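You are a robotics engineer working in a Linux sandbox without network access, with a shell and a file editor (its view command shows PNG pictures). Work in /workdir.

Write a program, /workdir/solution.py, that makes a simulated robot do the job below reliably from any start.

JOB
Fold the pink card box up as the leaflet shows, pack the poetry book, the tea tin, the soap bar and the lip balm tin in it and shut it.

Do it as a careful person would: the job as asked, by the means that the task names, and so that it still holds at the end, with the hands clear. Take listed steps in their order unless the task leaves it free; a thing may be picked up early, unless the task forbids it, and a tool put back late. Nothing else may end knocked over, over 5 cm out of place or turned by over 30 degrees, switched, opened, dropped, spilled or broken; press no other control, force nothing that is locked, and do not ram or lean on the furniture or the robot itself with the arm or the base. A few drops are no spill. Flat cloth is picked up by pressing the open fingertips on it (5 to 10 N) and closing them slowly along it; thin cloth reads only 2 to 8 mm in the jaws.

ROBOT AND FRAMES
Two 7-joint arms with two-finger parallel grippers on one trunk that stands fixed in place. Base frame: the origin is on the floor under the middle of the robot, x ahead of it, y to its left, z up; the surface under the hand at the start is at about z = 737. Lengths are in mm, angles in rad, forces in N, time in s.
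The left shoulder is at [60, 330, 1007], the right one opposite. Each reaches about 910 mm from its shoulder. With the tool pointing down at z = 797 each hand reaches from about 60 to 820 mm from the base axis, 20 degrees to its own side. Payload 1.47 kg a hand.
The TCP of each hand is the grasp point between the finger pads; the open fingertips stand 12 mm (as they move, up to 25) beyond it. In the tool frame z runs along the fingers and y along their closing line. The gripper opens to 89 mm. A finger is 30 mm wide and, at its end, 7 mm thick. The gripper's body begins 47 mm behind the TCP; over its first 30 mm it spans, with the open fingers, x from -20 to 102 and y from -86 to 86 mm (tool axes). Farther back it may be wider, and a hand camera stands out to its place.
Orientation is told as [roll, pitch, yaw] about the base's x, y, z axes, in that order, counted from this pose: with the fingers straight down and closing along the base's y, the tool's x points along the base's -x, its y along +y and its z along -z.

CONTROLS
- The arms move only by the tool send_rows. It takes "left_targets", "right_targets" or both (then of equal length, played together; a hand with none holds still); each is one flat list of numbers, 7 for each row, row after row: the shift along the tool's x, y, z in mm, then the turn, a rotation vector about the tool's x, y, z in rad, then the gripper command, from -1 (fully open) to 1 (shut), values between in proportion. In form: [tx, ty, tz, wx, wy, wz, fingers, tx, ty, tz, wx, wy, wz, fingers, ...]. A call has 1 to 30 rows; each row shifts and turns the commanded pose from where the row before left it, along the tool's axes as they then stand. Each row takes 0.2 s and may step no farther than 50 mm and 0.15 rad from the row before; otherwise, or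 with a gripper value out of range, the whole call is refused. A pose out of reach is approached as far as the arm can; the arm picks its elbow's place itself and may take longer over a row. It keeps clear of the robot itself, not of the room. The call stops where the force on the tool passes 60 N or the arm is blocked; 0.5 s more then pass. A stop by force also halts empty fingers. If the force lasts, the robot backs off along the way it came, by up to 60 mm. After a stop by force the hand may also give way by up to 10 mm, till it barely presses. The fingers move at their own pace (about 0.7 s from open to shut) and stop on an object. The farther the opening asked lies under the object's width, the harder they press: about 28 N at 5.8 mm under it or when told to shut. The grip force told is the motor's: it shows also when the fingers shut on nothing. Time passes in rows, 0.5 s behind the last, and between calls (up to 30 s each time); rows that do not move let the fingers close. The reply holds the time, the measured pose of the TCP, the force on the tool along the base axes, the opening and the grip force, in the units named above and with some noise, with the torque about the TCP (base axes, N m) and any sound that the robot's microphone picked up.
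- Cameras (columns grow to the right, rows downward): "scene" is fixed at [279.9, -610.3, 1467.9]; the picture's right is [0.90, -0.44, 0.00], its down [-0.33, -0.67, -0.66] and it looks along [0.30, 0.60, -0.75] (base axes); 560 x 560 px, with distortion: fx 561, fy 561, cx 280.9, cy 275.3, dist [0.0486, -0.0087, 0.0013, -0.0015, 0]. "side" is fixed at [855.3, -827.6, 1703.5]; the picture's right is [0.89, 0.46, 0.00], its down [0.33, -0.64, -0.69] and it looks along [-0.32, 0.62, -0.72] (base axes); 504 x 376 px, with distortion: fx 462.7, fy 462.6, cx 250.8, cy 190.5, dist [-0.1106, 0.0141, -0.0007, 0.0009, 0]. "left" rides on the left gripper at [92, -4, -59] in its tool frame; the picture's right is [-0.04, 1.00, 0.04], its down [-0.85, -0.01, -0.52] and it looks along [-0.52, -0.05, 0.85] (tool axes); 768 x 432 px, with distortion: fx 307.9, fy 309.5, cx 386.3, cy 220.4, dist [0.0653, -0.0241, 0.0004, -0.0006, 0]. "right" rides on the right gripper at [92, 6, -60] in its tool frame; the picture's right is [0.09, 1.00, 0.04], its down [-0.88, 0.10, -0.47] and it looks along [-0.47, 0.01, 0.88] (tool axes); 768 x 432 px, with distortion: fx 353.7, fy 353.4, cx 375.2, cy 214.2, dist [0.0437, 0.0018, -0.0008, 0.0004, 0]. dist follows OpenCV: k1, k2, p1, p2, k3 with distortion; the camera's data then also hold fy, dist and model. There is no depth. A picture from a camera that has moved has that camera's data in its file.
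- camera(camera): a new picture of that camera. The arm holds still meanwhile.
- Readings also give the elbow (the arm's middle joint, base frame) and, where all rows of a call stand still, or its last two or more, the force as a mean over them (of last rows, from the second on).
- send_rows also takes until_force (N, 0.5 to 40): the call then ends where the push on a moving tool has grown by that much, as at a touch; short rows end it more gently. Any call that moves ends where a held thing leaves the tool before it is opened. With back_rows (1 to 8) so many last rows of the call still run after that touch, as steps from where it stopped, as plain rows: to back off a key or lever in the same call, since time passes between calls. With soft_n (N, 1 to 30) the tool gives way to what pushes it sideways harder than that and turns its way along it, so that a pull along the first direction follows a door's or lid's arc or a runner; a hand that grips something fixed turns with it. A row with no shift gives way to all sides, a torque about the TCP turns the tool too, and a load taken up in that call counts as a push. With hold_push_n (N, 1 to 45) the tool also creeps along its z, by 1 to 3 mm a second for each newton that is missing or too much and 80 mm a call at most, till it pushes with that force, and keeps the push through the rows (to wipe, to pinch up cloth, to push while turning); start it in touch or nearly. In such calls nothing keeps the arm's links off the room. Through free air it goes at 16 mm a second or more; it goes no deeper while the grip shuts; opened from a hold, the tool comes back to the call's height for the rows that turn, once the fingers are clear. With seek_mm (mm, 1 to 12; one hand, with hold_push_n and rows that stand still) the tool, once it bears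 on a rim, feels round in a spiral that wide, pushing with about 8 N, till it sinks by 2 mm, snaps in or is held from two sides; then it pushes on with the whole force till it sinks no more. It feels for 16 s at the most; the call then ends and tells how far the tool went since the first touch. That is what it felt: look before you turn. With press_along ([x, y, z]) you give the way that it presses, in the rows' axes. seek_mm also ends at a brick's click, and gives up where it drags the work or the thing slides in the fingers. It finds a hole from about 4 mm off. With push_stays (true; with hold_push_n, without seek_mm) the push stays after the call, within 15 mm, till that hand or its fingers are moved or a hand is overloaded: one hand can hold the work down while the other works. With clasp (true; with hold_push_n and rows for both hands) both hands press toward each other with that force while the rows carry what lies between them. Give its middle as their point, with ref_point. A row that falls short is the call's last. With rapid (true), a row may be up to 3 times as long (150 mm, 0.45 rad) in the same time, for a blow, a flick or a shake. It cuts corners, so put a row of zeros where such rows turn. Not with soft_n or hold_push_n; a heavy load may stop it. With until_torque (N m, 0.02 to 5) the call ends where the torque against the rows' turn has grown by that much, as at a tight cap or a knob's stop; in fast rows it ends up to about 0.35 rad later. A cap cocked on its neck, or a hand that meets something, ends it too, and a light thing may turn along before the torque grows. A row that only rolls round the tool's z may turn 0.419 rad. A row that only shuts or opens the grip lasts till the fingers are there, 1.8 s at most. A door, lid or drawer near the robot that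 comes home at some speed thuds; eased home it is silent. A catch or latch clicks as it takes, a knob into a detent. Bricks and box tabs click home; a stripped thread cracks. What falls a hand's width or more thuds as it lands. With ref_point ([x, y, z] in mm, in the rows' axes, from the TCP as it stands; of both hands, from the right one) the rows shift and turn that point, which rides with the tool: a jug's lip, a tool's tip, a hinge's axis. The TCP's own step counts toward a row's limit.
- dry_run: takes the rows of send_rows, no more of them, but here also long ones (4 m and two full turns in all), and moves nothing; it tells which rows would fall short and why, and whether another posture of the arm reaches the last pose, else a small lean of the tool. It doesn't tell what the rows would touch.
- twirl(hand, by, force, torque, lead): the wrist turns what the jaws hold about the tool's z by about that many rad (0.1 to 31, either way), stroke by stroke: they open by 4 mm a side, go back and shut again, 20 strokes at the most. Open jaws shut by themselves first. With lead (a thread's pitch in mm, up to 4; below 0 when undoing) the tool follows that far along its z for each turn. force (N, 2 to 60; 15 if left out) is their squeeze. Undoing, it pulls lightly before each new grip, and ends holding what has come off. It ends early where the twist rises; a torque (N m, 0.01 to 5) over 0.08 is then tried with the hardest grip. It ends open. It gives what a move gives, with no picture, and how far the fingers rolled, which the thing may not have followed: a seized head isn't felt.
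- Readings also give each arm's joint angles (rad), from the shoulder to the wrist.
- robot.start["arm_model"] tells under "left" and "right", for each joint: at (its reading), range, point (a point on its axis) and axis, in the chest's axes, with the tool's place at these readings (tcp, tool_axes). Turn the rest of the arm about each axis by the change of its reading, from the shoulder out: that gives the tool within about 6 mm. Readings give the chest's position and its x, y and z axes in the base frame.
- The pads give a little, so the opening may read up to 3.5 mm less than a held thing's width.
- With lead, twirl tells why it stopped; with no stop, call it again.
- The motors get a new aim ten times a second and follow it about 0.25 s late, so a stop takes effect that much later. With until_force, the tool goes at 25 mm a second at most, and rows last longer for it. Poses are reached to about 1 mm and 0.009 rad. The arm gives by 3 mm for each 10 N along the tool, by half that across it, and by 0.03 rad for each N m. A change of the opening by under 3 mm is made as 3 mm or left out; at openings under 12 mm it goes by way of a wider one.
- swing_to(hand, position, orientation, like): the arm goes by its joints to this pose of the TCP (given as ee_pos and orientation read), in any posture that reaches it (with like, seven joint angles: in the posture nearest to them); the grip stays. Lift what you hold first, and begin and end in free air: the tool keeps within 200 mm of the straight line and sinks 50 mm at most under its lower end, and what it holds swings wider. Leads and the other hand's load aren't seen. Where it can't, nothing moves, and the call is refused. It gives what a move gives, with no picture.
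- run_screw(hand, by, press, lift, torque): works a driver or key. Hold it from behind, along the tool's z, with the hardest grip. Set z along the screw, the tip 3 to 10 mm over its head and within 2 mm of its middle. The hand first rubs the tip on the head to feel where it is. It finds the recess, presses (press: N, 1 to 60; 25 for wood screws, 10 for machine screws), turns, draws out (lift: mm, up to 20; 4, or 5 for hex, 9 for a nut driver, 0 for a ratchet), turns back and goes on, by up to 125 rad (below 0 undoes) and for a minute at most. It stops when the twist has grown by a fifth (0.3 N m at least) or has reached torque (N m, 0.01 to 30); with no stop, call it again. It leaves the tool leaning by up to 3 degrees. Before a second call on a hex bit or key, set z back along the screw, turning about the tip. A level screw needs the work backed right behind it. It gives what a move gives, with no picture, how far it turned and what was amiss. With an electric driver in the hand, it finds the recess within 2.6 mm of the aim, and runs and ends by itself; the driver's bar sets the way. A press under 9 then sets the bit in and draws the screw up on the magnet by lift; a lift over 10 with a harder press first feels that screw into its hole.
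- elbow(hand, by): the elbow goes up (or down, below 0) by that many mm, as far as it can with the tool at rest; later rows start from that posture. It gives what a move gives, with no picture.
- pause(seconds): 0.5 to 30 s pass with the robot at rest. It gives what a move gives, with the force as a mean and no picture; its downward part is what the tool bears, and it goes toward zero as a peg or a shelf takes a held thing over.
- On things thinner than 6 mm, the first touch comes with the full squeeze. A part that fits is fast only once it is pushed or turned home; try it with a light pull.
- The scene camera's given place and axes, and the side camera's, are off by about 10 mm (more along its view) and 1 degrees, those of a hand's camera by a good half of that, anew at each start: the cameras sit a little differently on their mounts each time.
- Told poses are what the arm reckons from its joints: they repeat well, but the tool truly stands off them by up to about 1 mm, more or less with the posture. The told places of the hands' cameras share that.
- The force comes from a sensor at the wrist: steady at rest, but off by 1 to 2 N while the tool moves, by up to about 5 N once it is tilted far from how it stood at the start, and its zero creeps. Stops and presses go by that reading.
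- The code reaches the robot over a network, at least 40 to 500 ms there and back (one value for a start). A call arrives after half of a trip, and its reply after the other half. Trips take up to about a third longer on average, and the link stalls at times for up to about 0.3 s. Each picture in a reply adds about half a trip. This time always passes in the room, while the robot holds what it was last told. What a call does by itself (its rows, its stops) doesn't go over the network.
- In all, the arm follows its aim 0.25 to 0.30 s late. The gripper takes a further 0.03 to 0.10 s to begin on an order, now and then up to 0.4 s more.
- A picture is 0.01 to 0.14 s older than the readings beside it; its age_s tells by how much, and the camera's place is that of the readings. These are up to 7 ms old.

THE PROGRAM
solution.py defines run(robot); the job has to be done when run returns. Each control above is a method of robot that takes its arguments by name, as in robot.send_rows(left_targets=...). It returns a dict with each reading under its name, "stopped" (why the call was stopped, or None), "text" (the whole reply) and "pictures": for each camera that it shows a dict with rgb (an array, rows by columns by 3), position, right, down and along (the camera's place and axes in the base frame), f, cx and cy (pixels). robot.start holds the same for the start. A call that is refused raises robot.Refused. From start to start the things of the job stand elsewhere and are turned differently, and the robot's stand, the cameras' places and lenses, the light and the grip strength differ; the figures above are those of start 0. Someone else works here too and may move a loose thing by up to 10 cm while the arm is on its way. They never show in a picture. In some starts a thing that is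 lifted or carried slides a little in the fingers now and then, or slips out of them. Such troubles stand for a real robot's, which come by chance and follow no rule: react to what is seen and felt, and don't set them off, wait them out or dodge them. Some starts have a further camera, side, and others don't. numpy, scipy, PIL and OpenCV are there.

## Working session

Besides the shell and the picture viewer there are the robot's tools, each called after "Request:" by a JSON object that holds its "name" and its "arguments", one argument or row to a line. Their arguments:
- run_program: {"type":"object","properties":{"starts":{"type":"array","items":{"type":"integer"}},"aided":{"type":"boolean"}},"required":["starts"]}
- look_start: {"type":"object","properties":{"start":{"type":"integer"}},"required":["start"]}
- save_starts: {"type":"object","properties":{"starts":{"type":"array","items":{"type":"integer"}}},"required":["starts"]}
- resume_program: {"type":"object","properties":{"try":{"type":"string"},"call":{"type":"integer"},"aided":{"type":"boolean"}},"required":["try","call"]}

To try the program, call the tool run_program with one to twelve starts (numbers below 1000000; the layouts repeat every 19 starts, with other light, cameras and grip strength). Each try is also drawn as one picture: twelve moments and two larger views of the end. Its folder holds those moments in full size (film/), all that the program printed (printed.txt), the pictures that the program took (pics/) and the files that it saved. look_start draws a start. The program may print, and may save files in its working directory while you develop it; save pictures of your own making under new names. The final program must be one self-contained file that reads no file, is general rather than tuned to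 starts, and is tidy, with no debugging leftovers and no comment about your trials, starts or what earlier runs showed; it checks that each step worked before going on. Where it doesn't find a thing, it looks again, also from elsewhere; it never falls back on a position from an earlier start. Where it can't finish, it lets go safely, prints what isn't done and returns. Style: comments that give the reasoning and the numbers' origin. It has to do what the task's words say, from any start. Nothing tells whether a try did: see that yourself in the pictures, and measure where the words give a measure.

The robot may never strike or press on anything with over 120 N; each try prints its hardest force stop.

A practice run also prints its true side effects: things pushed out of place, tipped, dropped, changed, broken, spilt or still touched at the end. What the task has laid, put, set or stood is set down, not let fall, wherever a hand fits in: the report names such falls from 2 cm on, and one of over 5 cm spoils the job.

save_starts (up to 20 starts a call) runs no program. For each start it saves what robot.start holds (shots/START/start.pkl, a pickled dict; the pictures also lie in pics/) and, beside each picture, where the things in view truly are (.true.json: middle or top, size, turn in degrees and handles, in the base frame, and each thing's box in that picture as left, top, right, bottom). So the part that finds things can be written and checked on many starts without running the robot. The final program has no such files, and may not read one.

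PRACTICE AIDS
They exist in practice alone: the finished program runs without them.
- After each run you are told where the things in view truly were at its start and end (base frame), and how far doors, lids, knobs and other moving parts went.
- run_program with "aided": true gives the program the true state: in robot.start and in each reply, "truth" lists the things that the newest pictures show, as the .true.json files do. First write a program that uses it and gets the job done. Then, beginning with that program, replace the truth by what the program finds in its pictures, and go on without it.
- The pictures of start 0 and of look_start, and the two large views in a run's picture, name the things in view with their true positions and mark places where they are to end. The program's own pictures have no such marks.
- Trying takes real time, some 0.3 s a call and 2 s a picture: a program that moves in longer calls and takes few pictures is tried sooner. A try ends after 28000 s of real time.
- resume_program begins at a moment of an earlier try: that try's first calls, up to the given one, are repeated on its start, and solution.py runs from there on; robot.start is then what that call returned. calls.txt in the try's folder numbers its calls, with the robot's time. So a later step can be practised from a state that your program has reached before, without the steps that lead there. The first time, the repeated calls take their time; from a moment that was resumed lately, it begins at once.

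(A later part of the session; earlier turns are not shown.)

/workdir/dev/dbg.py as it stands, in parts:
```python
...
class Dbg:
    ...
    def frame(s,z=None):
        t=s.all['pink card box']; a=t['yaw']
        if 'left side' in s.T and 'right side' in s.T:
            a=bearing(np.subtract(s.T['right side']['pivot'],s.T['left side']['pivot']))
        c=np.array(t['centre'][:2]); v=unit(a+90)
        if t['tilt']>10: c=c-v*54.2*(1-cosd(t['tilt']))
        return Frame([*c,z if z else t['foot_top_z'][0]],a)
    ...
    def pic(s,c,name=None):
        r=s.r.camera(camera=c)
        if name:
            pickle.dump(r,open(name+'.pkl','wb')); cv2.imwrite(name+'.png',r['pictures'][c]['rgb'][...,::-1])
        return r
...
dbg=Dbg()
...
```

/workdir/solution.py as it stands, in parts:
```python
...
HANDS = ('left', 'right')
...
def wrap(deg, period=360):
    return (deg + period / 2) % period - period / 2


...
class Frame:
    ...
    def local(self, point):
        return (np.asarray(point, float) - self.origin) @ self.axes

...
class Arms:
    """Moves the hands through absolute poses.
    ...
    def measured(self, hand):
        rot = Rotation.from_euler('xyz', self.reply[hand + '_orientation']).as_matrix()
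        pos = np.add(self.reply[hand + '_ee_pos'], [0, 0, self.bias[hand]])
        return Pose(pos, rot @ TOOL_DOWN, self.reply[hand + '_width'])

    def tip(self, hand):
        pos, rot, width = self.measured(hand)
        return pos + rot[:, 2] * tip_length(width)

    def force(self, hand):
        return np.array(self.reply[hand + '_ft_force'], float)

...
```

```bash
cd /workdir && cat src/35_bench.py && cat src/20_shape.py
```

```text
# ----------------------------------------------------------------------------
# The work place
# ----------------------------------------------------------------------------

TABLE_GUESS = 740  # the table's height to within 15 mm, till it is felt
ROOM = Frame([0, 0, 0], -90)  # lies as the box is to lie: u to the right, v ahead
# Lookouts as (ahead, aside, the left camera's heading), mirrored for the right hand.
# The first three see the table from three sides, which shows up the cameras' errors.
LOOKOUTS = (270, 160, 270), (560, 160, 90), (480, 230, 180), (520, 420, 130), (330, 420, 60)
LOOKOUT_Z = 1050  # the fingertips pass 50 mm over the leaflet
HAND_BODY = np.array(list(product((-55, 45), (-50, 50), (-250, -50))))  # corners, in tool axes
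PAD_OPENING = 32  # a finger is stiffest against a push on its pad when nearly shut


def under_camera(pose):
    heading = bearing(pose.rot[:, 0])
    return patch_of(rectangle(pose.pos[:2] + 90 * unit(heading), heading, (60, 60)))


class Bench:
    """What is known of the table, the box and the gifts, and the moves that all steps share."""

    def __init__(self, robot):
        self.robot, self.arms = robot, Arms(robot)
        self.cameras = {}
        self.table = Frame([0, 0, TABLE_GUESS], 0)
        self.top = self.clutter = None  # maps of the table top and of what stands about
        self.box, self.bends = None, {}
        self.gifts = {}        # those that are not packed yet
        self.taken = -SIDE_U   # how far along u the packed ones fill the box
        self.pins = {}         # hand: (pose, force) while it holds the box down

    def picture(self, hand):
        return self.robot.camera(camera=hand)['pictures'][hand]

    def look(self, *hands):
        others = [self.arms.measured(OTHER[hand]) for hand in hands]
        bodies = [other.pos + HAND_BODY @ other.rot.T for other in others]
        return [View(self.picture(hand), self.cameras[hand]).hide(body)
                for hand, body in zip(hands, bodies)]

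    def to_lookout(self, ahead, aside, heading):
        self.fly({'left': ROOM.pose([-aside, ahead, LOOKOUT_Z], heading),
                  'right': ROOM.pose([aside, ahead, LOOKOUT_Z], 180 - heading)})

    def survey(self):
        """Find the flat blank, calibrate the cameras on its outline, and map what is round it."""
        pictures = {hand: [] for hand in HANDS}
        for count, lookout in enumerate(2 * LOOKOUTS, 1):
            self.to_lookout(*lookout)
            pictures = {hand: pictures[hand][-2:] + [self.picture(hand)] for hand in HANDS}
            if count >= 3:
                self.cameras = {hand: Camera(pictures[hand]) for hand in HANDS}
                views = [View(p, self.cameras[hand]) for hand in HANDS for p in pictures[hand]]
                box = find_box(views, TABLE_GUESS, {})
                box, _, share = fit_box(views, box, {}, self.cameras.values())
                dbg.log('survey', round(share, 2))  #D
                if share > .88:
                    break
        else:
            raise Unfinished('the flat box is nowhere to be seen')
        z = self.feel_table(box)
        box = Frame([*box.origin[:2], z], box.yaw)
        self.box, _, _ = fit_box(views, box, {}, self.cameras.values())
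        self.top, empty = map_table(views, self.box)
        for name in GIFTS:
            self.gifts[name] = find_gift(views, name, z) or self.seek(name)
        # Before the table's near edge there is free air, from the robot's stand on.
        air = (np.cumsum(self.top, axis=1) == 0) & (GRID[..., 0] > 175)
        self.clutter = grown(grown(~(empty | air | grown(self.gift_map(), 25 / CELL)), -2), 2)
        dbg.seen(self, views, 1)  #D

    def calibrate(self):
        """Calibrate the cameras again, from as near and as many sides as they are to work from."""
        views = []
        for aside, h, outward in (170, 210, 90), (150, 110, 0), (170, 170, -35):
            self.fly({hand: self.box.pose([k * aside, 10, h], 90 - k * outward, width=PAD_OPENING)
                      for hand, k in SIGN.items()})
            self.arms.wait(.5)
            views += self.look(*HANDS)
        errors = {camera: camera.error for camera in self.cameras.values()}
        box, _, share = fit_box(views, self.box, {}, errors)
        dbg.log('calibrate', [(c.error - e).round(2).tolist() for c, e in errors.items()])  #D
        if share > .8:
            self.box = box
            dbg.seen(self, views, share)  #D
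        else:
            dbg.seen(self, views, share, box)  #D
            for camera, error in errors.items():
                camera.error = error

    def feel_table(self, box):
        """Touch the blank's floor with either hand, as their heights read up to 3 mm apart."""
        arms, heights = self.arms, {}
        spots = box.base(list(product((-70, 70), (-20, 20), [0])))
        for hand in HANDS:
            spot = min(spots, key=lambda spot: np.linalg.norm(spot - SHOULDER[hand]))
            near, deep = (ROOM.pose(ROOM.local(spot + [0, 0, h]), OUTWARD[hand]) for h in (40, -30))
            self.step_aside(OTHER[hand])
            self.fly({hand: raised(near, 100)})
            self.fly({hand: near})
            if arms.move({hand: deep}, step=2, until_force=4):
                raise Unfinished('the table is not felt')
            heights[hand] = arms.tip(hand)[2] - CARD
        z = np.mean(list(heights.values()))
        dbg.log('heights', heights)  #D
        self.table = Frame([0, 0, z], 0)
        for hand in HANDS:
            arms.bias[hand] = z - heights[hand]
            arms.resync(hand)
        self.withdraw(160)
        return z

    def seek(self, name):
        """Look for a gift all over the table."""
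        self.withdraw(160)
        for lookout in LOOKOUTS[2:] + LOOKOUTS[:2]:
            self.to_lookout(*lookout)
            gift = find_gift(self.look(*HANDS), name, self.table.origin[2])
            if gift:
                return gift
        raise Unfinished(f'the {name} is nowhere to be seen')

    def gift_map(self, but=None):
        return patch_of(*(rectangle(*gift) for name, gift in self.gifts.items() if name != but))

    def gifts_in(self, zone):
        return [name for name, gift in self.gifts.items() if zone[patch_of(rectangle(*gift))].any()]

    def strain(self, hand, pose):
        """A cost for coming near the end of the arm's reach, of joint 7's range, or to clutter."""
        spare, heading = spare_reach(hand, pose), bearing(pose.rot[:, 0])
        homeward = abs(wrap(heading - bearing(SHOULDER[hand] - pose.pos)))  # joint 7 ends at 0
        return (10000 * (spare < 10) - spare + 1000 * (homeward < 50) - homeward / 4
                + 400 * self.clutter[under_camera(pose)].mean())

    def locate(self, folded=()):
        """Find the box and the gifts anew. `folded`: the angles that creases should have got.

        The free hands look from where they are, then from beside the box, then from afar.
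        """
        after = self.bends | dict(folded)
        z = self.table.origin[2]
        for vantage in 'here', 'beside', *LOOKOUTS[2::-1]:
            if vantage == 'beside':
                self.stand_back(self.free_hands())
            elif vantage in LOOKOUTS:
                self.withdraw(160)
                self.to_lookout(*vantage)
            views = self.look(*self.free_hands())
            start = find_box(views, z, after) if vantage in LOOKOUTS else self.box
            box, bends, share = fit_box(views, *follow_box(views, start, self.bends, after))
            if share > .7:
                self.box, self.bends = box, bends
                self.gifts = {name: find_gift(views, name, z, gift) or gift
                              for name, gift in self.gifts.items()}
                dbg.seen(self, views, share)  #D
                return
            dbg.seen(self, views, share, box, bends)  #D
        raise Unfinished('the box does not look as it should')

    def free_hands(self):
        return [hand for hand in HANDS if hand not in self.pins]

    def lies_at(self, place):
        return (np.linalg.norm(place.local(self.box.origin)) < 5
                and abs(wrap(place.yaw - self.box.yaw)) < 2)

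    def fly(self, goals, step=40):
        goals = {hand: within_reach(hand, pose) for hand, pose in goals.items()}
        if not self.arms.fly(goals, step):
            raise Unfinished('a hand does not reach its place')

    def work(self, hand, poses, loads=0, **options):
        """Move a hand through poses, braced for the loads (u, v, h) that it is to bear.

        A pinning hand is braced for the same loads the other way, as the table is
        too slippery to take them.
        """
        arms = self.arms
        poses = [poses] if isinstance(poses, Pose) else poses
        loads = np.broadcast_to(loads, (len(poses), 3)) @ self.box.axes.T
        paths = {pinner: [arms.braced(pinner, pose, np.append(-load[:2], press)) for load in loads]
                 for pinner, (pose, press) in self.pins.items()}
        paths[hand] = [arms.braced(hand, pose, load) for pose, load in zip(poses, loads)]
        for _ in range(4):
            if arms.move(paths, **options):
                return
            # Card springing off a finger is taken for a dropped thing: go on from there.
            if 'held thing' not in str(arms.reply['stopped']):
                break
            done = np.argmin([arms.miss(hand, pose) for pose in paths[hand]])
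            paths = {name: path[done:] for name, path in paths.items()}
        dbg.show(self, 'STOP', *HANDS)  #D
        raise Unfinished(f"the {hand} hand was stopped: {arms.reply['stopped'] or 'out of reach'}")

    def press(self, hand, uv, heading, lean, force, top=CARD):
        """Come down slowly with the shut fingers on the box, at the height `top`, and stay."""
        rot = self.box.pose([0, 0, 0], heading, lean).rot
        low = top + 15 * abs(rot[2, 0]) + 7 * abs(rot[2, 1])  # a corner of the tips leads
        near, touch = (self.box.pose([*uv, low + h], heading, lean) for h in (6, 0))
        if not self.arms.move({hand: near}, step=5, until_force=force / 2):
            raise Unfinished('something is in the way of the hand that presses')
        self.work(hand, [touch, touch], [[0, 0, 0], [0, 0, force]], step=3, settle=1)
        self.pins[hand] = touch, force
        dbg.show(self, 'press', hand)  #D
        if self.arms.force(hand)[2] < force / 2:
            raise Unfinished('the card is not where the hand presses')

    def pin(self, hand, uv, heading, lean, lookout):
        """Hold the blank down with one hand, and see from the other where it then lies."""
        def pinned():
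            off = self.box.local(self.arms.tip(hand))[:2] - uv
            return hand in self.pins and np.linalg.norm(off) < 6

        for _ in range(4):
            if pinned():
                return
            self.withdraw()
            self.fly({hand: self.box.pose([*uv, 130], heading, lean), OTHER[hand]: lookout()})
            self.fly({hand: self.box.pose([*uv, WALL + 20], heading, lean)})
            self.press(hand, uv, heading, lean, 30)
            self.locate()
        if not pinned():
            raise Unfinished('the box does not stay where it is')

    def stand_back(self, hands=HANDS):
        """Hands off the box and beside it, where their cameras see all of it."""
        self.withdraw(160, hands)
        self.fly({hand: self.box.pose([170 * SIGN[hand], 40, 200], OUTWARD[hand])
                  for hand in hands})

    def step_aside(self, hand):
        """Both hands up and over the open lid, and this one out to its side."""
        self.withdraw(160)
        self.fly({hand: ROOM.pose([SIGN[hand] * 400, 330, LOOKOUT_Z - 50], OUTWARD[hand])})

    def straighten_arms(self):
        for hand in HANDS:
            if self.arms.twisted(hand):
                dbg.log('TWISTED', hand, self.arms.reply[hand + '_joint angles'])  #D
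                self.step_aside(OTHER[hand])
                self.fly({hand: ROOM.pose([SIGN[hand] * 300, 380, LOOKOUT_Z])})
                self.arms.untwist(hand)
                dbg.log('TWISTED now', hand, self.arms.reply[hand + '_joint angles'])  #D

    def withdraw(self, height=130, hands=HANDS):
        """Take the load off pinning hands, then lift the hands straight up."""
        for hand in hands:
            if hand in self.pins:
                self.work(hand, self.pins.pop(hand)[0], step=6)
        rises = {hand: height - self.table.local(self.arms.tip(hand))[2] for hand in hands}
        if max(rises.values()) > 5:
            self.fly({hand: raised(self.arms.aim[hand], max(rises[hand], 0)) for hand in hands})


# ----------------------------------------------------------------------------
# The box's shape
# ----------------------------------------------------------------------------

# The box's frame: u to its right, v toward the lid, h up, from the floor's middle on
# the table. The sizes are measured on the flat blank; creases lie in the middle of
# the card's thickness.
CARD = 3
SIDE_U, WALL_V, EAR_V, WALL = 106.5, 54.2, 51, 43
WING_U, WING_V, WING = 102, 158.5, 35
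LID, FLAP_V, FLAP = 98.4, 195.4, 35
MIDDLE_V = 42  # the middle of the whole blank
SIGN = {'left': -1, 'right': 1}  # the side of the box, along u, that a hand works on
OTHER = {'left': 'right', 'right': 'left'}
OUTWARD = {'left': 180, 'right': 0}


def cut_panels():
    """name: (the panel that it hangs on, outline anticlockwise from its crease's one end)."""
    def mirrored(half):
        return [(-u, v) for u, v in half[::-1]]

    panels = {}
    for name, parent, half in (
            ('floor', None, [(SIDE_U, -WALL_V), (SIDE_U, WALL_V)]),
            ('front wall', 'floor', [(-108, -WALL_V), (-108, -97)]),
            ('wall top', 'front wall', [(-104.5, -97), (-104.5, -104)]),
            ('inner wall', 'wall top', [(-104.5, -104), (-101.5, -146), (-76, -146),
                                        (-72, -149), (-46, -149), (-42, -146)]),
            ('back wall', 'floor', [(108, WALL_V), (108, 97)]),
            ('lid', 'back wall', [(WING_U, 97), (WING_U, FLAP_V)]),
            ('flap', 'lid', [(97, FLAP_V), (86, FLAP_V + FLAP)])):
        panels[name] = parent, half + mirrored(half)
    for name, parent, outline in (
            ('side', 'floor', [(SIDE_U, -EAR_V), (149.7, -EAR_V), (149.7, EAR_V), (SIDE_U, EAR_V)]),
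            ('front ear', '{} side', [(109, -EAR_V), (109, -107), (137.5, -107), (148, -85),
                                      (148, -EAR_V)]),
            ('back ear', '{} side', [(148, EAR_V), (148, 79), (137.5, 101), (109, 101),
                                     (109, EAR_V)]),
            ('wing', 'lid', [(WING_U, 101), (110, 102.5), (120, 114), (137, 141), (137, 175),
                             (WING_U, 188)])):
        panels['right ' + name] = parent.format('right'), outline
        panels['left ' + name] = parent.format('left'), mirrored(outline)
    return {name: (parent, np.array([(u, v, CARD / 2) for u, v in outline]))
            for name, (parent, outline) in panels.items()}


PANELS = cut_panels()


def centred(middle, yaw):
    """The frame of a blank that lies with its middle at `middle`."""
    return Frame(Frame(middle, yaw).base([0, -MIDDLE_V, 0]), yaw)


def fold_up(bends):
    """Each panel's corners and normal, with the creases bent by {name: degrees}.

    Under 'tray', the back crease is bent with the lid, not the floor, on the table.
    """
    tray, crease = bends.get('tray', 0), np.array([0, WALL_V, CARD / 2])
    bends = {**bends, 'back wall': bends.get('back wall', 0) + tray}
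    tipped = turn([-tray, 0, 0])
    placed = {None: (tipped, crease - tipped @ crease)}
    for name, (parent, corners) in PANELS.items():
        rot, shift = placed[parent]
        if name in bends:
            axis = corners[0] - corners[-1]
            spin = turn(axis / np.linalg.norm(axis) * bends[name])
            rot, shift = rot @ spin, shift + rot @ (corners[0] - spin @ corners[0])
        placed[name] = rot, shift
        yield corners @ rot.T + shift, rot[:, 2]


def faces(box, bends, eye):
    """The corners, in the base frame, of each panel's face that looks toward `eye`."""
    eye = box.local(eye)
    return [box.base(corners + CARD / 2 * normal * np.sign((eye - corners[0]) @ normal))
            for corners, normal in fold_up(bends)]
```

```bash
cd /workdir && ls runs/068_start2010/pics/*.png | tail -12; ls runs/068_start2019/pics/*.png | tail -12; ls runs/068_start2016/pics/*.png | tail -6; ls runs/068_start2016/film
```

```text
runs/068_start2010/pics/369_left.png
runs/068_start2010/pics/370_right.png
runs/068_start2010/pics/375_left.png
runs/068_start2010/pics/390_left.png
runs/068_start2010/pics/393_left.png
runs/068_start2010/pics/394_right.png
runs/068_start2010/pics/403_left.png
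runs/068_start2010/pics/415_left.png
runs/068_start2010/pics/418_left.png
runs/068_start2010/pics/419_right.png
runs/068_start2010/pics/453_left.png
runs/068_start2010/pics/454_right.png
runs/068_start2019/pics/354_left.png
runs/068_start2019/pics/355_right.png
runs/068_start2019/pics/362_right.png
runs/068_start2019/pics/374_right.png
runs/068_start2019/pics/377_left.png
runs/068_start2019/pics/378_right.png
runs/068_start2019/pics/383_left.png
runs/068_start2019/pics/393_left.png
runs/068_start2019/pics/396_left.png
runs/068_start2019/pics/397_right.png
runs/068_start2019/pics/431_left.png
runs/068_start2019/pics/432_right.png
runs/068_start2016/pics/145_right.png
runs/068_start2016/pics/154_left.png
runs/068_start2016/pics/162_left.png
runs/068_start2016/pics/170_left.png
runs/068_start2016/pics/171_left.png
runs/068_start2016/pics/194_left.png
00_0s.png
01_22s.png
02_55s.png
03_77s.png
04_100s.png
05_124s.png
06_163s.png
07_198s.png
08_247s.png
09_294s.png
10_379s.png
11_434s.png
```

```bash
cd /workdir && python -c "
from PIL import Image
fs=['runs/068_start2010/pics/418_left.png','runs/068_start2010/pics/453_left.png','runs/068_start2019/pics/396_left.png','runs/068_start2019/pics/431_left.png']
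im=Image.new('RGB',(1536,864))
for i,f in enumerate(fs): im.paste(Image.open(f),(768*(i%2),432*(i//2)))
im.save('dev/chk_2010_2019.png')
"
```

```text
(no output)
```

View /workdir/dev/chk_2010_2019.png

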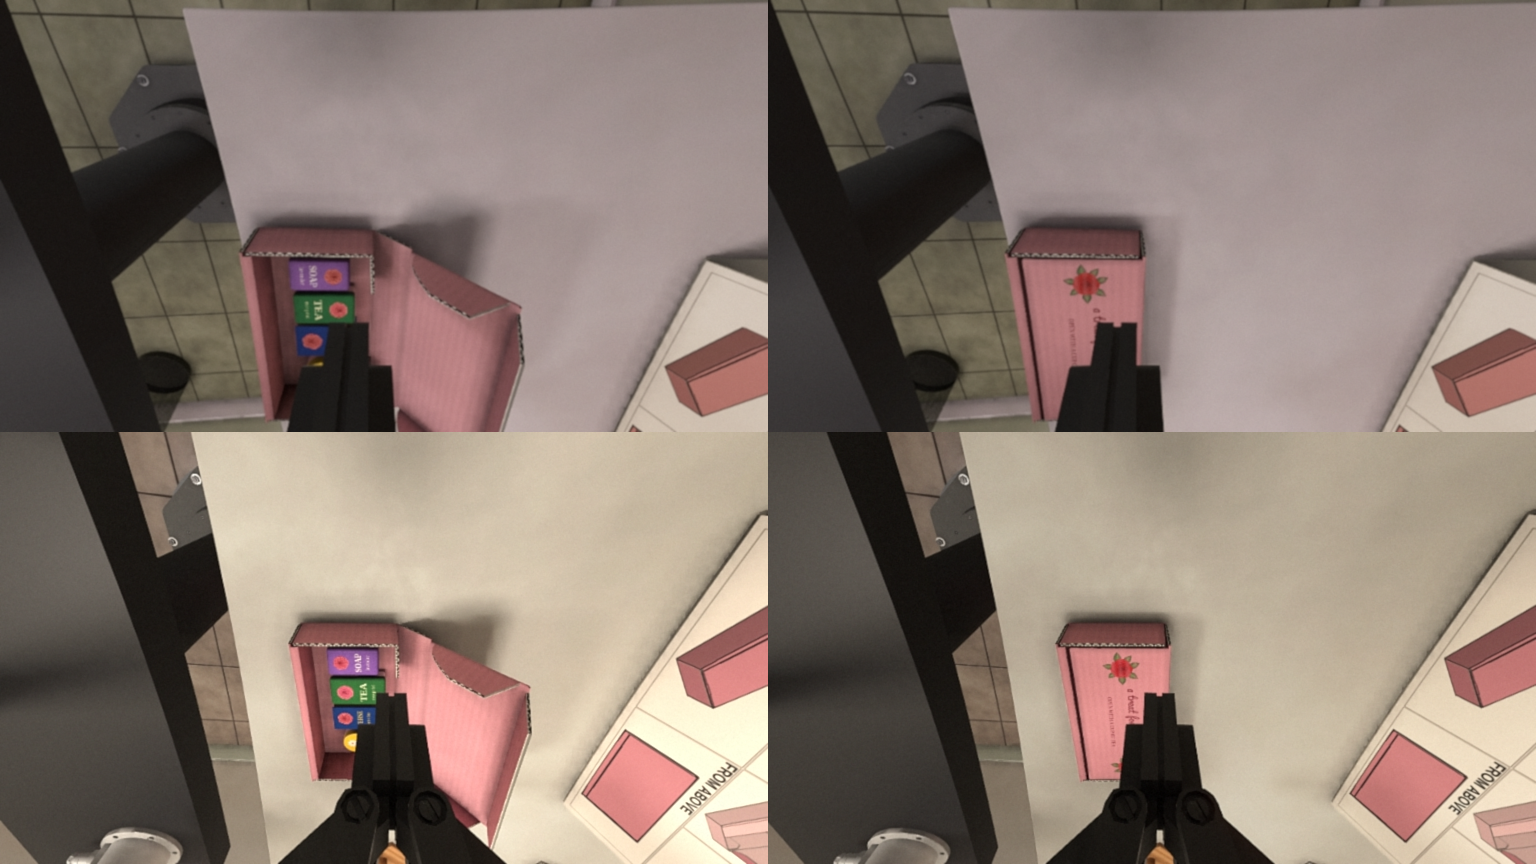

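```bash
cd /workdir && cut -c1-220 dev/dbg.py | head -150; cat dev/build.sh; cat dev/mkresume.py; cat dev/t_replay.py | cut -c1-200
```

```text
import pickle
np.set_printoptions(precision=1,suppress=True,linewidth=200)
class Dbg:
    def __init__(s): s.f=open('log.txt','w'); s.n=0; s.T={}; s.all={}; s.t=0
    def log(s,*a): print(*a,file=s.f,flush=True)
    def note(s,r):
        s.T={t['name'].replace('pink card box ',''):t for t in r.get('truth',[])}; s.all.update(s.T); s.t=r.get('time',s.t)
    def wrap(s,robot):
        d=s
        class W:
            start=robot.start; Refused=robot.Refused
            def __getattr__(w,name):
                def f(**k):
                    r=getattr(robot,name)(**k); d.n+=1; d.note(r)
                    if name not in('camera','dry_run'):
                        ex=[l for l in r['text'].split('\n') if not l.startswith(('left_','right_','time','chest','left joints','right joints','stops so far'))]
                        if ex and 'changed by as much' not in ex[0]: d.log(f'  [{d.n}] TEXT',' | '.join(ex)[:260])
                    return r
                return f
        s.note(robot.start); s.r=W(); return s.r
    def frame(s,z=None):
        t=s.all['pink card box']; a=t['yaw']
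        if 'left side' in s.T and 'right side' in s.T:
            a=bearing(np.subtract(s.T['right side']['pivot'],s.T['left side']['pivot']))
        c=np.array(t['centre'][:2]); v=unit(a+90)
        if t['tilt']>10: c=c-v*54.2*(1-cosd(t['tilt']))
        return Frame([*c,z if z else t['foot_top_z'][0]],a)
    def show(s,job,tag,*hs):
        o=f'[{s.n}] {tag}'; b=job.box; A=job.arms
        for h in hs: o+=f" {h[0]} tip{b.local(A.tip(h))} F{A.force(h)@b.axes} w{A.reply[h+'_width']}"
        o+=' '+' '.join(f"{''.join(x[0] for x in n.split()).upper()}={t['now']:.0f}" for n,t in sorted(s.T.items()) if 'now' in t and abs(t['now'])>2.5 and abs(t['now']-getattr(s,'prev',{}).get(n,0))>1.5)
        s.prev={**getattr(s,'prev',{}),**{n:t['now'] for n,t in s.T.items() if 'now' in t and abs(t['now']-getattr(s,'prev',{}).get(n,0))>1.5}}
        if 'pink card box' in s.T:
            t=s.T['pink card box']; o+=f" box{b.local(t['centre'])} {t['yaw']:.0f} {t['tilt']}"
        s.log(' '.join(o.split()))
    def elbow(s,A,h,aside):
        s.log(f"  [{s.n}] elbow {h} {(A.reply[h+'_elbow']-SHOULDER[h])[:2]@aside:.0f} z{A.reply[h+'_elbow'][2]:.0f} j{np.array(A.reply[h+'_joint angles'])} {s.t:.1f}")
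    def state(s):
        s.log('STATE',' '.join(f"{''.join(x[0] for x in n.split()).upper()}={t['now']:.0f}" for n,t in sorted(s.all.items()) if 'now' in t))
    def pic(s,c,name=None):
        r=s.r.camera(camera=c)
        if name:
            pickle.dump(r,open(name+'.pkl','wb')); cv2.imwrite(name+'.png',r['pictures'][c]['rgb'][...,::-1])
        return r
    def keep(s,bench,views,**k):
        s.k=getattr(s,'k',0)+1
        pickle.dump(dict(pics=[v.picture for v in views],cams=[vars(v.camera) for v in views],box=vars(bench.box),bends=bench.bends,truth=dict(s.all),now=list(s.T),**k),open(f'v{s.k:02d}.pkl','wb')); return f'v{s.k:02d}'
    def seen(s,bench,views,share,box=None,bends=None):
        tag='seen' if box is None else 'POOR'; box=box or bench.box; bends=bench.bends if bends is None else bends
        o=f'[{s.n}] {tag} {s.keep(bench,views)} {share:.2f}'
        if 'pink card box' in s.all:
            t=s.frame(box.origin[2]); o+=f' err{t.local(box.origin)[:2]} {wrap(box.yaw-t.yaw):.1f}'
            for n,a in bends.items():
                k={'flap':'lid flap','left wing':'left lid wing','right wing':'right lid wing'}.get(n,n); tilt=s.all['pink card box']['tilt']
                true=tilt if n=='tray' else s.all.get(k,{'now':999})['now']-(tilt if n=='back wall' else 0)
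                if abs(a-true)>5: o+=f' {n}={a:.0f}/{true:.0f}'
        else:
            o+=f' {box.origin[:2]} {box.yaw:.1f} '+' '.join(f"{''.join(x[0] for x in n.split()).upper()}={a:.0f}" for n,a in bends.items() if abs(a-getattr(s,'pb',{}).get(n,0))>4); s.pb=bends
        s.log(' '.join(o.split()))
    def gift(s,bench,views,name,g,h=0):
        if isinstance(g,str): g=find_gift(views,name,bench.table.origin[2]+h)
        o=f'[{s.n}] gift {name} h{h} {s.keep(bench,views,name=name,h=h)} '
        if g: o+=f"{bench.box.local([*g.middle,0])[:2]} {wrap(g.yaw-bench.box.yaw-90,180):.0f} {g.size}"
        if name in s.all: t=s.all[name]; o+=f" true{bench.box.local(t['centre'])} {wrap(t['yaw']-bench.box.yaw,180):.0f} {t['size'][1::-1]} {t['tilt']}"
        s.log(' '.join(o.split()))
    def mark(s,bench,what):
        s.log(f'== [{s.n}] {s.t:.0f}s {what}')
        pickle.dump(dict(cams={h:vars(c) for h,c in bench.cameras.items()},box=vars(bench.box),bends=bench.bends,gifts={n:tuple(g) for n,g in bench.gifts.items()},top=np.packbits(bench.top),clutter=np.packbits(bench.clut
dbg=Dbg()
dbg.model={'left': {'at': [1.59663, -0.67265, -1.14162, 2.12703, -0.61505, 1.37706, -2.45009], 'range': [[-3.05433, 3.05433], [-2.02458, 2.05949], [-3.05433, 3.05433], [-0.05236, 3.15905], [-3.05433, 3.05433], [-1.65806,
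#!/bin/bash
# usage: build.sh [experiment file]   (no argument: final, debug lines stripped)
cd /workdir
if [ -z "$1" ]; then cat src/*.py | grep -v '#D$' > solution.py
else cat src/*.py dev/dbg.py "$@" > solution.py; fi
python -c "import ast;ast.parse(open('/workdir/solution.py').read())"
"""mkresume.py m-file [step words...] -> dev/resume.py (runs the steps from that mark on; only those containing one of the words, if given)"""
import sys,base64
b=base64.b64encode(__import__('zlib').compress(open(sys.argv[1],'rb').read())).decode()
open('/workdir/dev/resume.py','w').write(f'''
def restore(robot):
    import base64,zlib
    m=pickle.loads(zlib.decompress(base64.b64decode("{b}")))
    dbg.model=m['model']; dbg.lead=m['lead']; b=Bench(robot)
    for h,c in m['cams'].items(): b.cameras[h]=Camera.__new__(Camera); b.cameras[h].__dict__.update(c)
    b.box=Frame(m['box']['origin'],m['box']['yaw']); b.table=Frame([0,0,b.box.origin[2]],0); b.bends=m['bends']; b.arms.bias=m.get('bias',b.arms.bias); b.arms.clicked=m['bends'].get('inner wall',0)>80; b.taken=m['taken']
    b.gifts={{n:Gift(*g) for n,g in m['gifts'].items()}}
    b.top,b.clutter=(np.unpackbits(m[k])[:GRID[...,0].size].reshape(GRID.shape[:2])>0 for k in('top','clutter'))
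    b.pins={{h:(Pose(*p),f) for h,(p,f) in m['pins'].items()}}; b.arms.aim={{h:Pose(*p) for h,p in m['aim'].items()}}
    return b,m
def run(robot):
    bench,m=restore(dbg.wrap(robot)); on=False; only={sys.argv[2:]!r}
    try:
        for what,step,*a in steps(m['lead']):
            on=on or what==m['what']
            if on and (not only or any(w in what for w in only)):
                dbg.mark(bench,what); step(bench,*a)
    except Unfinished as e: print('Not done:',e)
    dbg.state()
''')
exec(open('/workdir/dev/off.py').read())
import json
run=sys.argv[1]; z=float(sys.argv[2])
fs=sorted(f for f in glob.glob(run+'/pics/*.png') if '/000' not in f)
def pic(f):
    p=json.load(open(f[:-4]+'.json')); p={k:(np.array(v) if isinstance(v,list) else v) for k,v in p.items()}; p['rgb']=cv2.imread(f)[...,::-1].copy(); return p
P=[pic(f) for f in fs]
cams={'left':Camera(P[0:6:2]),'right':Camera(P[1:6:2])}
views=[View(p,cams[h]) for h,o in(('left',0),('right',1)) for p in P[o:6:2]]
box=find_box(views,TABLE_GUESS,{}); box,_,sh=fit_box(views,box,{},cams.values())
box,_,sh=fit_box(views,Frame([*box.origin[:2],z],box.yaw),{},cams.values())
b=Bench.__new__(Bench); b.box=box; b.table=Frame([0,0,z],0); b.bends={}; b.gifts={n:find_gift(views,n,z) for n in GIFTS}
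b.top,empty=map_table(views,box)
air=(np.cumsum(b.top,axis=1)==0)&(GRID[...,0]>175)
b.clutter=grown(grown(~(empty|air|grown(b.gift_map(),25/CELL)),-2),2)
goal,lead=choose_place(b); print('goal',goal.origin,goal.yaw,lead)
for i in range(6,len(P),2):
    v=[View(P[i],cams['left']),View(P[i+1],cams['right'])]
    bx=find_box(v,z,{}) if i<20 else b.box
    bx,_,sh=fit_box(v,search_box(v,bx,{}),{}); b.box=bx
    print(fs[i][-12:],bx.origin,round(bx.yaw,1),round(sh,2),P[i]['position'],P[i+1]['position'])
    if i%4==0:
        way,sw=plan_slide(b,goal); w=[x for x in way if abs(wrap(x.yaw-way[0].yaw))<=65]
        holds,w=choose_holds(b,w)
        print('   way',[(way[j].origin[:2],round(way[j].yaw)) for j in(0,5,23,-1)],{h:tuple(x) for h,x in holds.items()},len(w))
pickle.dump((b.top,b.clutter),open('/tmp/maps.pkl','wb'))
```

```bash
cd /workdir && python -c "
from PIL import Image
fs=['runs/068_start2016/pics/170_left.png','runs/068_start2016/pics/171_left.png','runs/068_start2016/pics/194_left.png','runs/068_start2016/film/10_379s.png']
im=Image.new('RGB',(1536,1000))
for i,f in enumerate(fs): 
    p=Image.open(f); print(p.size); im.paste(p,(768*(i%2),432*(i//2)))
im.save('dev/chk_2016.png')
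"; ls runs/068_start2016/pics/*.png | tr '\n' ' ' | sed 's#runs/068_start2016/pics/##g'
```

```text
(768, 432)
(768, 432)
(768, 432)
(640, 400)
000_left.png 000_right.png 000_scene.png 000_side.png 003_left.png 004_right.png 007_left.png 008_right.png 010_left.png 011_right.png 030_left.png 031_right.png 043_left.png 044_right.png 049_left.png 050_right.png 054_left.png 055_right.png 058_left.png 060_right.png 069_left.png 085_left.png 086_left.png 095_right.png 111_right.png 112_right.png 125_right.png 135_right.png 144_right.png 145_right.png 154_left.png 162_left.png 170_left.png 171_left.png 194_left.png 
```

View /workdir/dev/chk_2016.png

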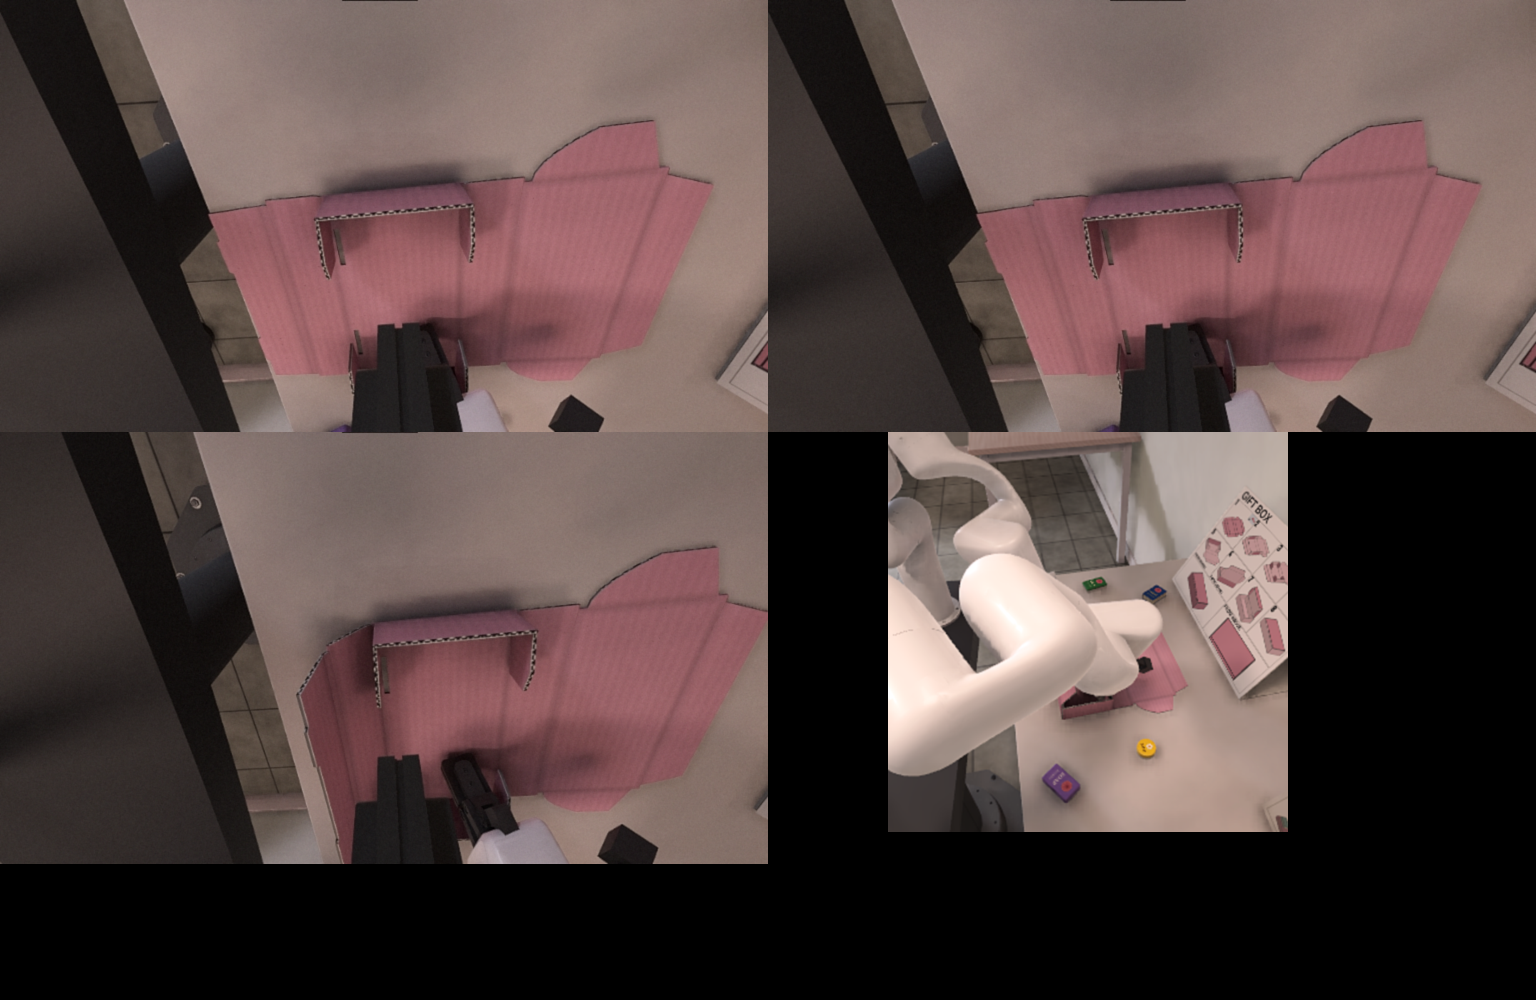

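```bash
cd /workdir && cat > dev/probe.py <<'EOF'
def run(robot):
    r = dbg.wrap(robot); s = robot.start
    print([l[:300] for l in s.get('text','').split('\n') if not l.startswith(('left_','right_','chest'))])
    A = Arms(r)
    for c in ('left','right','scene'):
        dbg.pic(c)
    b = dbg.frame()
    print('box', b.origin, b.yaw, dbg.all['pink card box']['tilt'])
    for h in HANDS:
        print(h, 'tip', b.local(A.tip(h)), 'F', A.force(h) @ b.axes, 'w', A.reply[h+'_width'], 'g', A.reply[h+'_grasp_force'], 'z', A.measured(h).rot[:,2]@b.axes*57.3, 'j', np.round(A.reply[h+'_joint angles'],2).tolist(), A.reply[h+'_elbow'])
    print(' '.join(f"{''.join(x[0] for x in n.split()).upper()}={t['now']:.0f}" for n,t in sorted(dbg.all.items()) if 'now' in t))
EOF
dev/build.sh dev/probe.py
```

```text
(no output)
```

Request:
{"name": "resume_program", "arguments": {
  "try": "068_start2016",
  "call": 177,
  "aided": true
}}

```text
start 2016: the program ran to its end; ended at 411 s after 3 calls; force stops 0; side effects: reader box front is still touched; reader box inner is still touched; picture: runs/069_start2016/film.png
truly, at the start (base frame, mm): pink card box middle [437.0, 129.0, 751.0], turned -78.0 degrees; poetry book middle [642.0, 313.0, 758.0], turned -55.0 degrees; pink card box inside top [439.0, 129.0, 753.0], turned -78.0 degrees; tea tin middle [487.0, 374.0, 759.0], turned -73.0 degrees; soap bar middle [357.0, -180.0, 759.0], turned -139.0 degrees; lip balm tin middle [524.0, -132.0, 758.0], turned -84.0 degrees; pink card box right front ear middle [387.0, -12.0, 751.0], turned to -0.0 degrees (shut 90.0, open 0.0); pink card box right side middle [464.0, 4.0, 751.0], turned to 0.0 degrees (shut 90.0, open 0.0); pink card box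 left front ear middle [335.0, 238.0, 751.0], turned to -0.0 degrees (shut 90.0, open 0.0); pink card box left side middle [411.0, 255.0, 751.0], turned to 0.0 degrees (shut 90.0, open 0.0); pink card box left back ear middle [484.0, 270.0, 751.0], turned to 0.0 degrees (shut 90.0, open 0.0); pink card box right back ear middle [537.0, 19.0, 751.0], turned to 0.0 degrees (shut 90.0, open 0.0); pink card box front wall middle [363.0, 113.0, 751.0], turned to -0.0 degrees (shut 90.0, open 0.0); pink card box wall top middle [339.0, 108.0, 751.0], turned to -0.0 degrees (shut 90.0, open 0.0); pink card box inner wall middle [315.0, 103.0, 751.0], turned to -0.0 degrees (shut 90.0, open 0.0); pink card box left lid wing middle [558.0, 275.0, 751.0], turned to 0.0 degrees (shut 90.0, open 0.0)
truly, at the end (base frame, mm): pink card box middle [409.0, 69.0, 751.0], turned -84.0 degrees; poetry book middle [642.0, 313.0, 758.0], turned -55.0 degrees; pink card box inside top [410.0, 70.0, 753.0], turned -84.0 degrees; tea tin middle [487.0, 374.0, 759.0], turned -73.0 degrees; soap bar middle [357.0, -180.0, 759.0], turned -139.0 degrees; lip balm tin middle [524.0, -132.0, 758.0], turned -84.0 degrees; pink card box left front ear middle [349.0, 144.0, 774.0], turned to 89.9 degrees (shut 90.0, open 0.0); pink card box right front ear middle [367.0, -16.0, 774.0], turned to 89.9 degrees (shut 90.0, open 0.0); pink card box inner wall middle [361.0, 64.0, 777.0], turned to 119.8 degrees (shut 90.0, open 0.0); pink card box left side middle [397.0, 176.0, 773.0], turned to 87.7 degrees (shut 90.0, open 0.0); pink card box front wall middle [355.0, 63.0, 773.0], turned to 90.6 degrees (shut 90.0, open 0.0); pink card box wall top middle [358.0, 64.0, 796.0], turned to 59.6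 degrees (shut 90.0, open 0.0); pink card box right side middle [420.0, -37.0, 773.0], turned to 87.7 degrees (shut 90.0, open 0.0); pink card box left back ear middle [451.0, 158.0, 774.0], turned to 87.5 degrees (shut 90.0, open 0.0); pink card box right back ear middle [469.0, -7.0, 774.0], turned to 87.0 degrees (shut 90.0, open 0.0); pink card box back wall middle [484.0, 78.0, 751.0], turned to -0.0 degrees (shut 90.0, open 0.0)
truly, parts that move: pink card box right front ear turns from 90 (shut) to 0 (open) degrees: -0 at the start, -48.4 to 153.1 on the way, 89.9 at the end; pink card box right side turns from 90 (shut) to 0 (open) degrees: 0 at the start, 0 to 151.6 on the way, 87.7 at the end; pink card box left front ear turns from 90 (shut) to 0 (open) degrees: -0 at the start, -48.6 to 152.9 on the way, 89.9 at the end; pink card box left side turns from 90 (shut) to 0 (open) degrees: 0 at the start, 0 to 151.6 on the way, 87.7 at the end; pink card box left back ear turns from 90 (shut) to 0 (open) degrees: 0 at the start, -48.5 to 153.6 on the way, 87.5 at the end; pink card box right back ear turns from 90 (shut) to 0 (open) degrees: 0 at the start, -48.4 to 152.1 on the way, 87 at the end; pink card box front wall turns from 90 (shut) to 0 (open) degrees: -0 at the start, -0 to 90.6 on the way, 90.6 at the end; pink card box wall top turns from 90 (shut) to 0 (open) degrees: -0 at the start, -0.1 to 59.7 on the way, 59.6 at the end
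['time: 410.4', "left joints allow a turn about the tool's z of: [4.712, -1.396]"]
box [409.  69. 750.] -83.7790500788404 0
left tip [-59.8 -51.4   8.5] F [ 0.3 -1.1  1.1] w 9.2 g 27.9 z [ 14.2  -0.1 -55.5] j [0.05, -0.04, 0.56, 2.75, 0.7, 0.33, 1.63] [92.1, 300.9, 1300.9]
right tip [ 58.8 -51.2   8.6] F [-0.2  1.3 -0.2] w 9.2 g 27.8 z [-13.7   0.  -55.6] j [0.44, 0.22, 0.34, 2.45, 0.34, 0.35, 1.92] [153.1, -265.9, 1282.0]
BW=-0 FW=91 IW=120 LBE=88 LFE=90 LS=88 RBE=87 RFE=90 RS=88 WT=60
```

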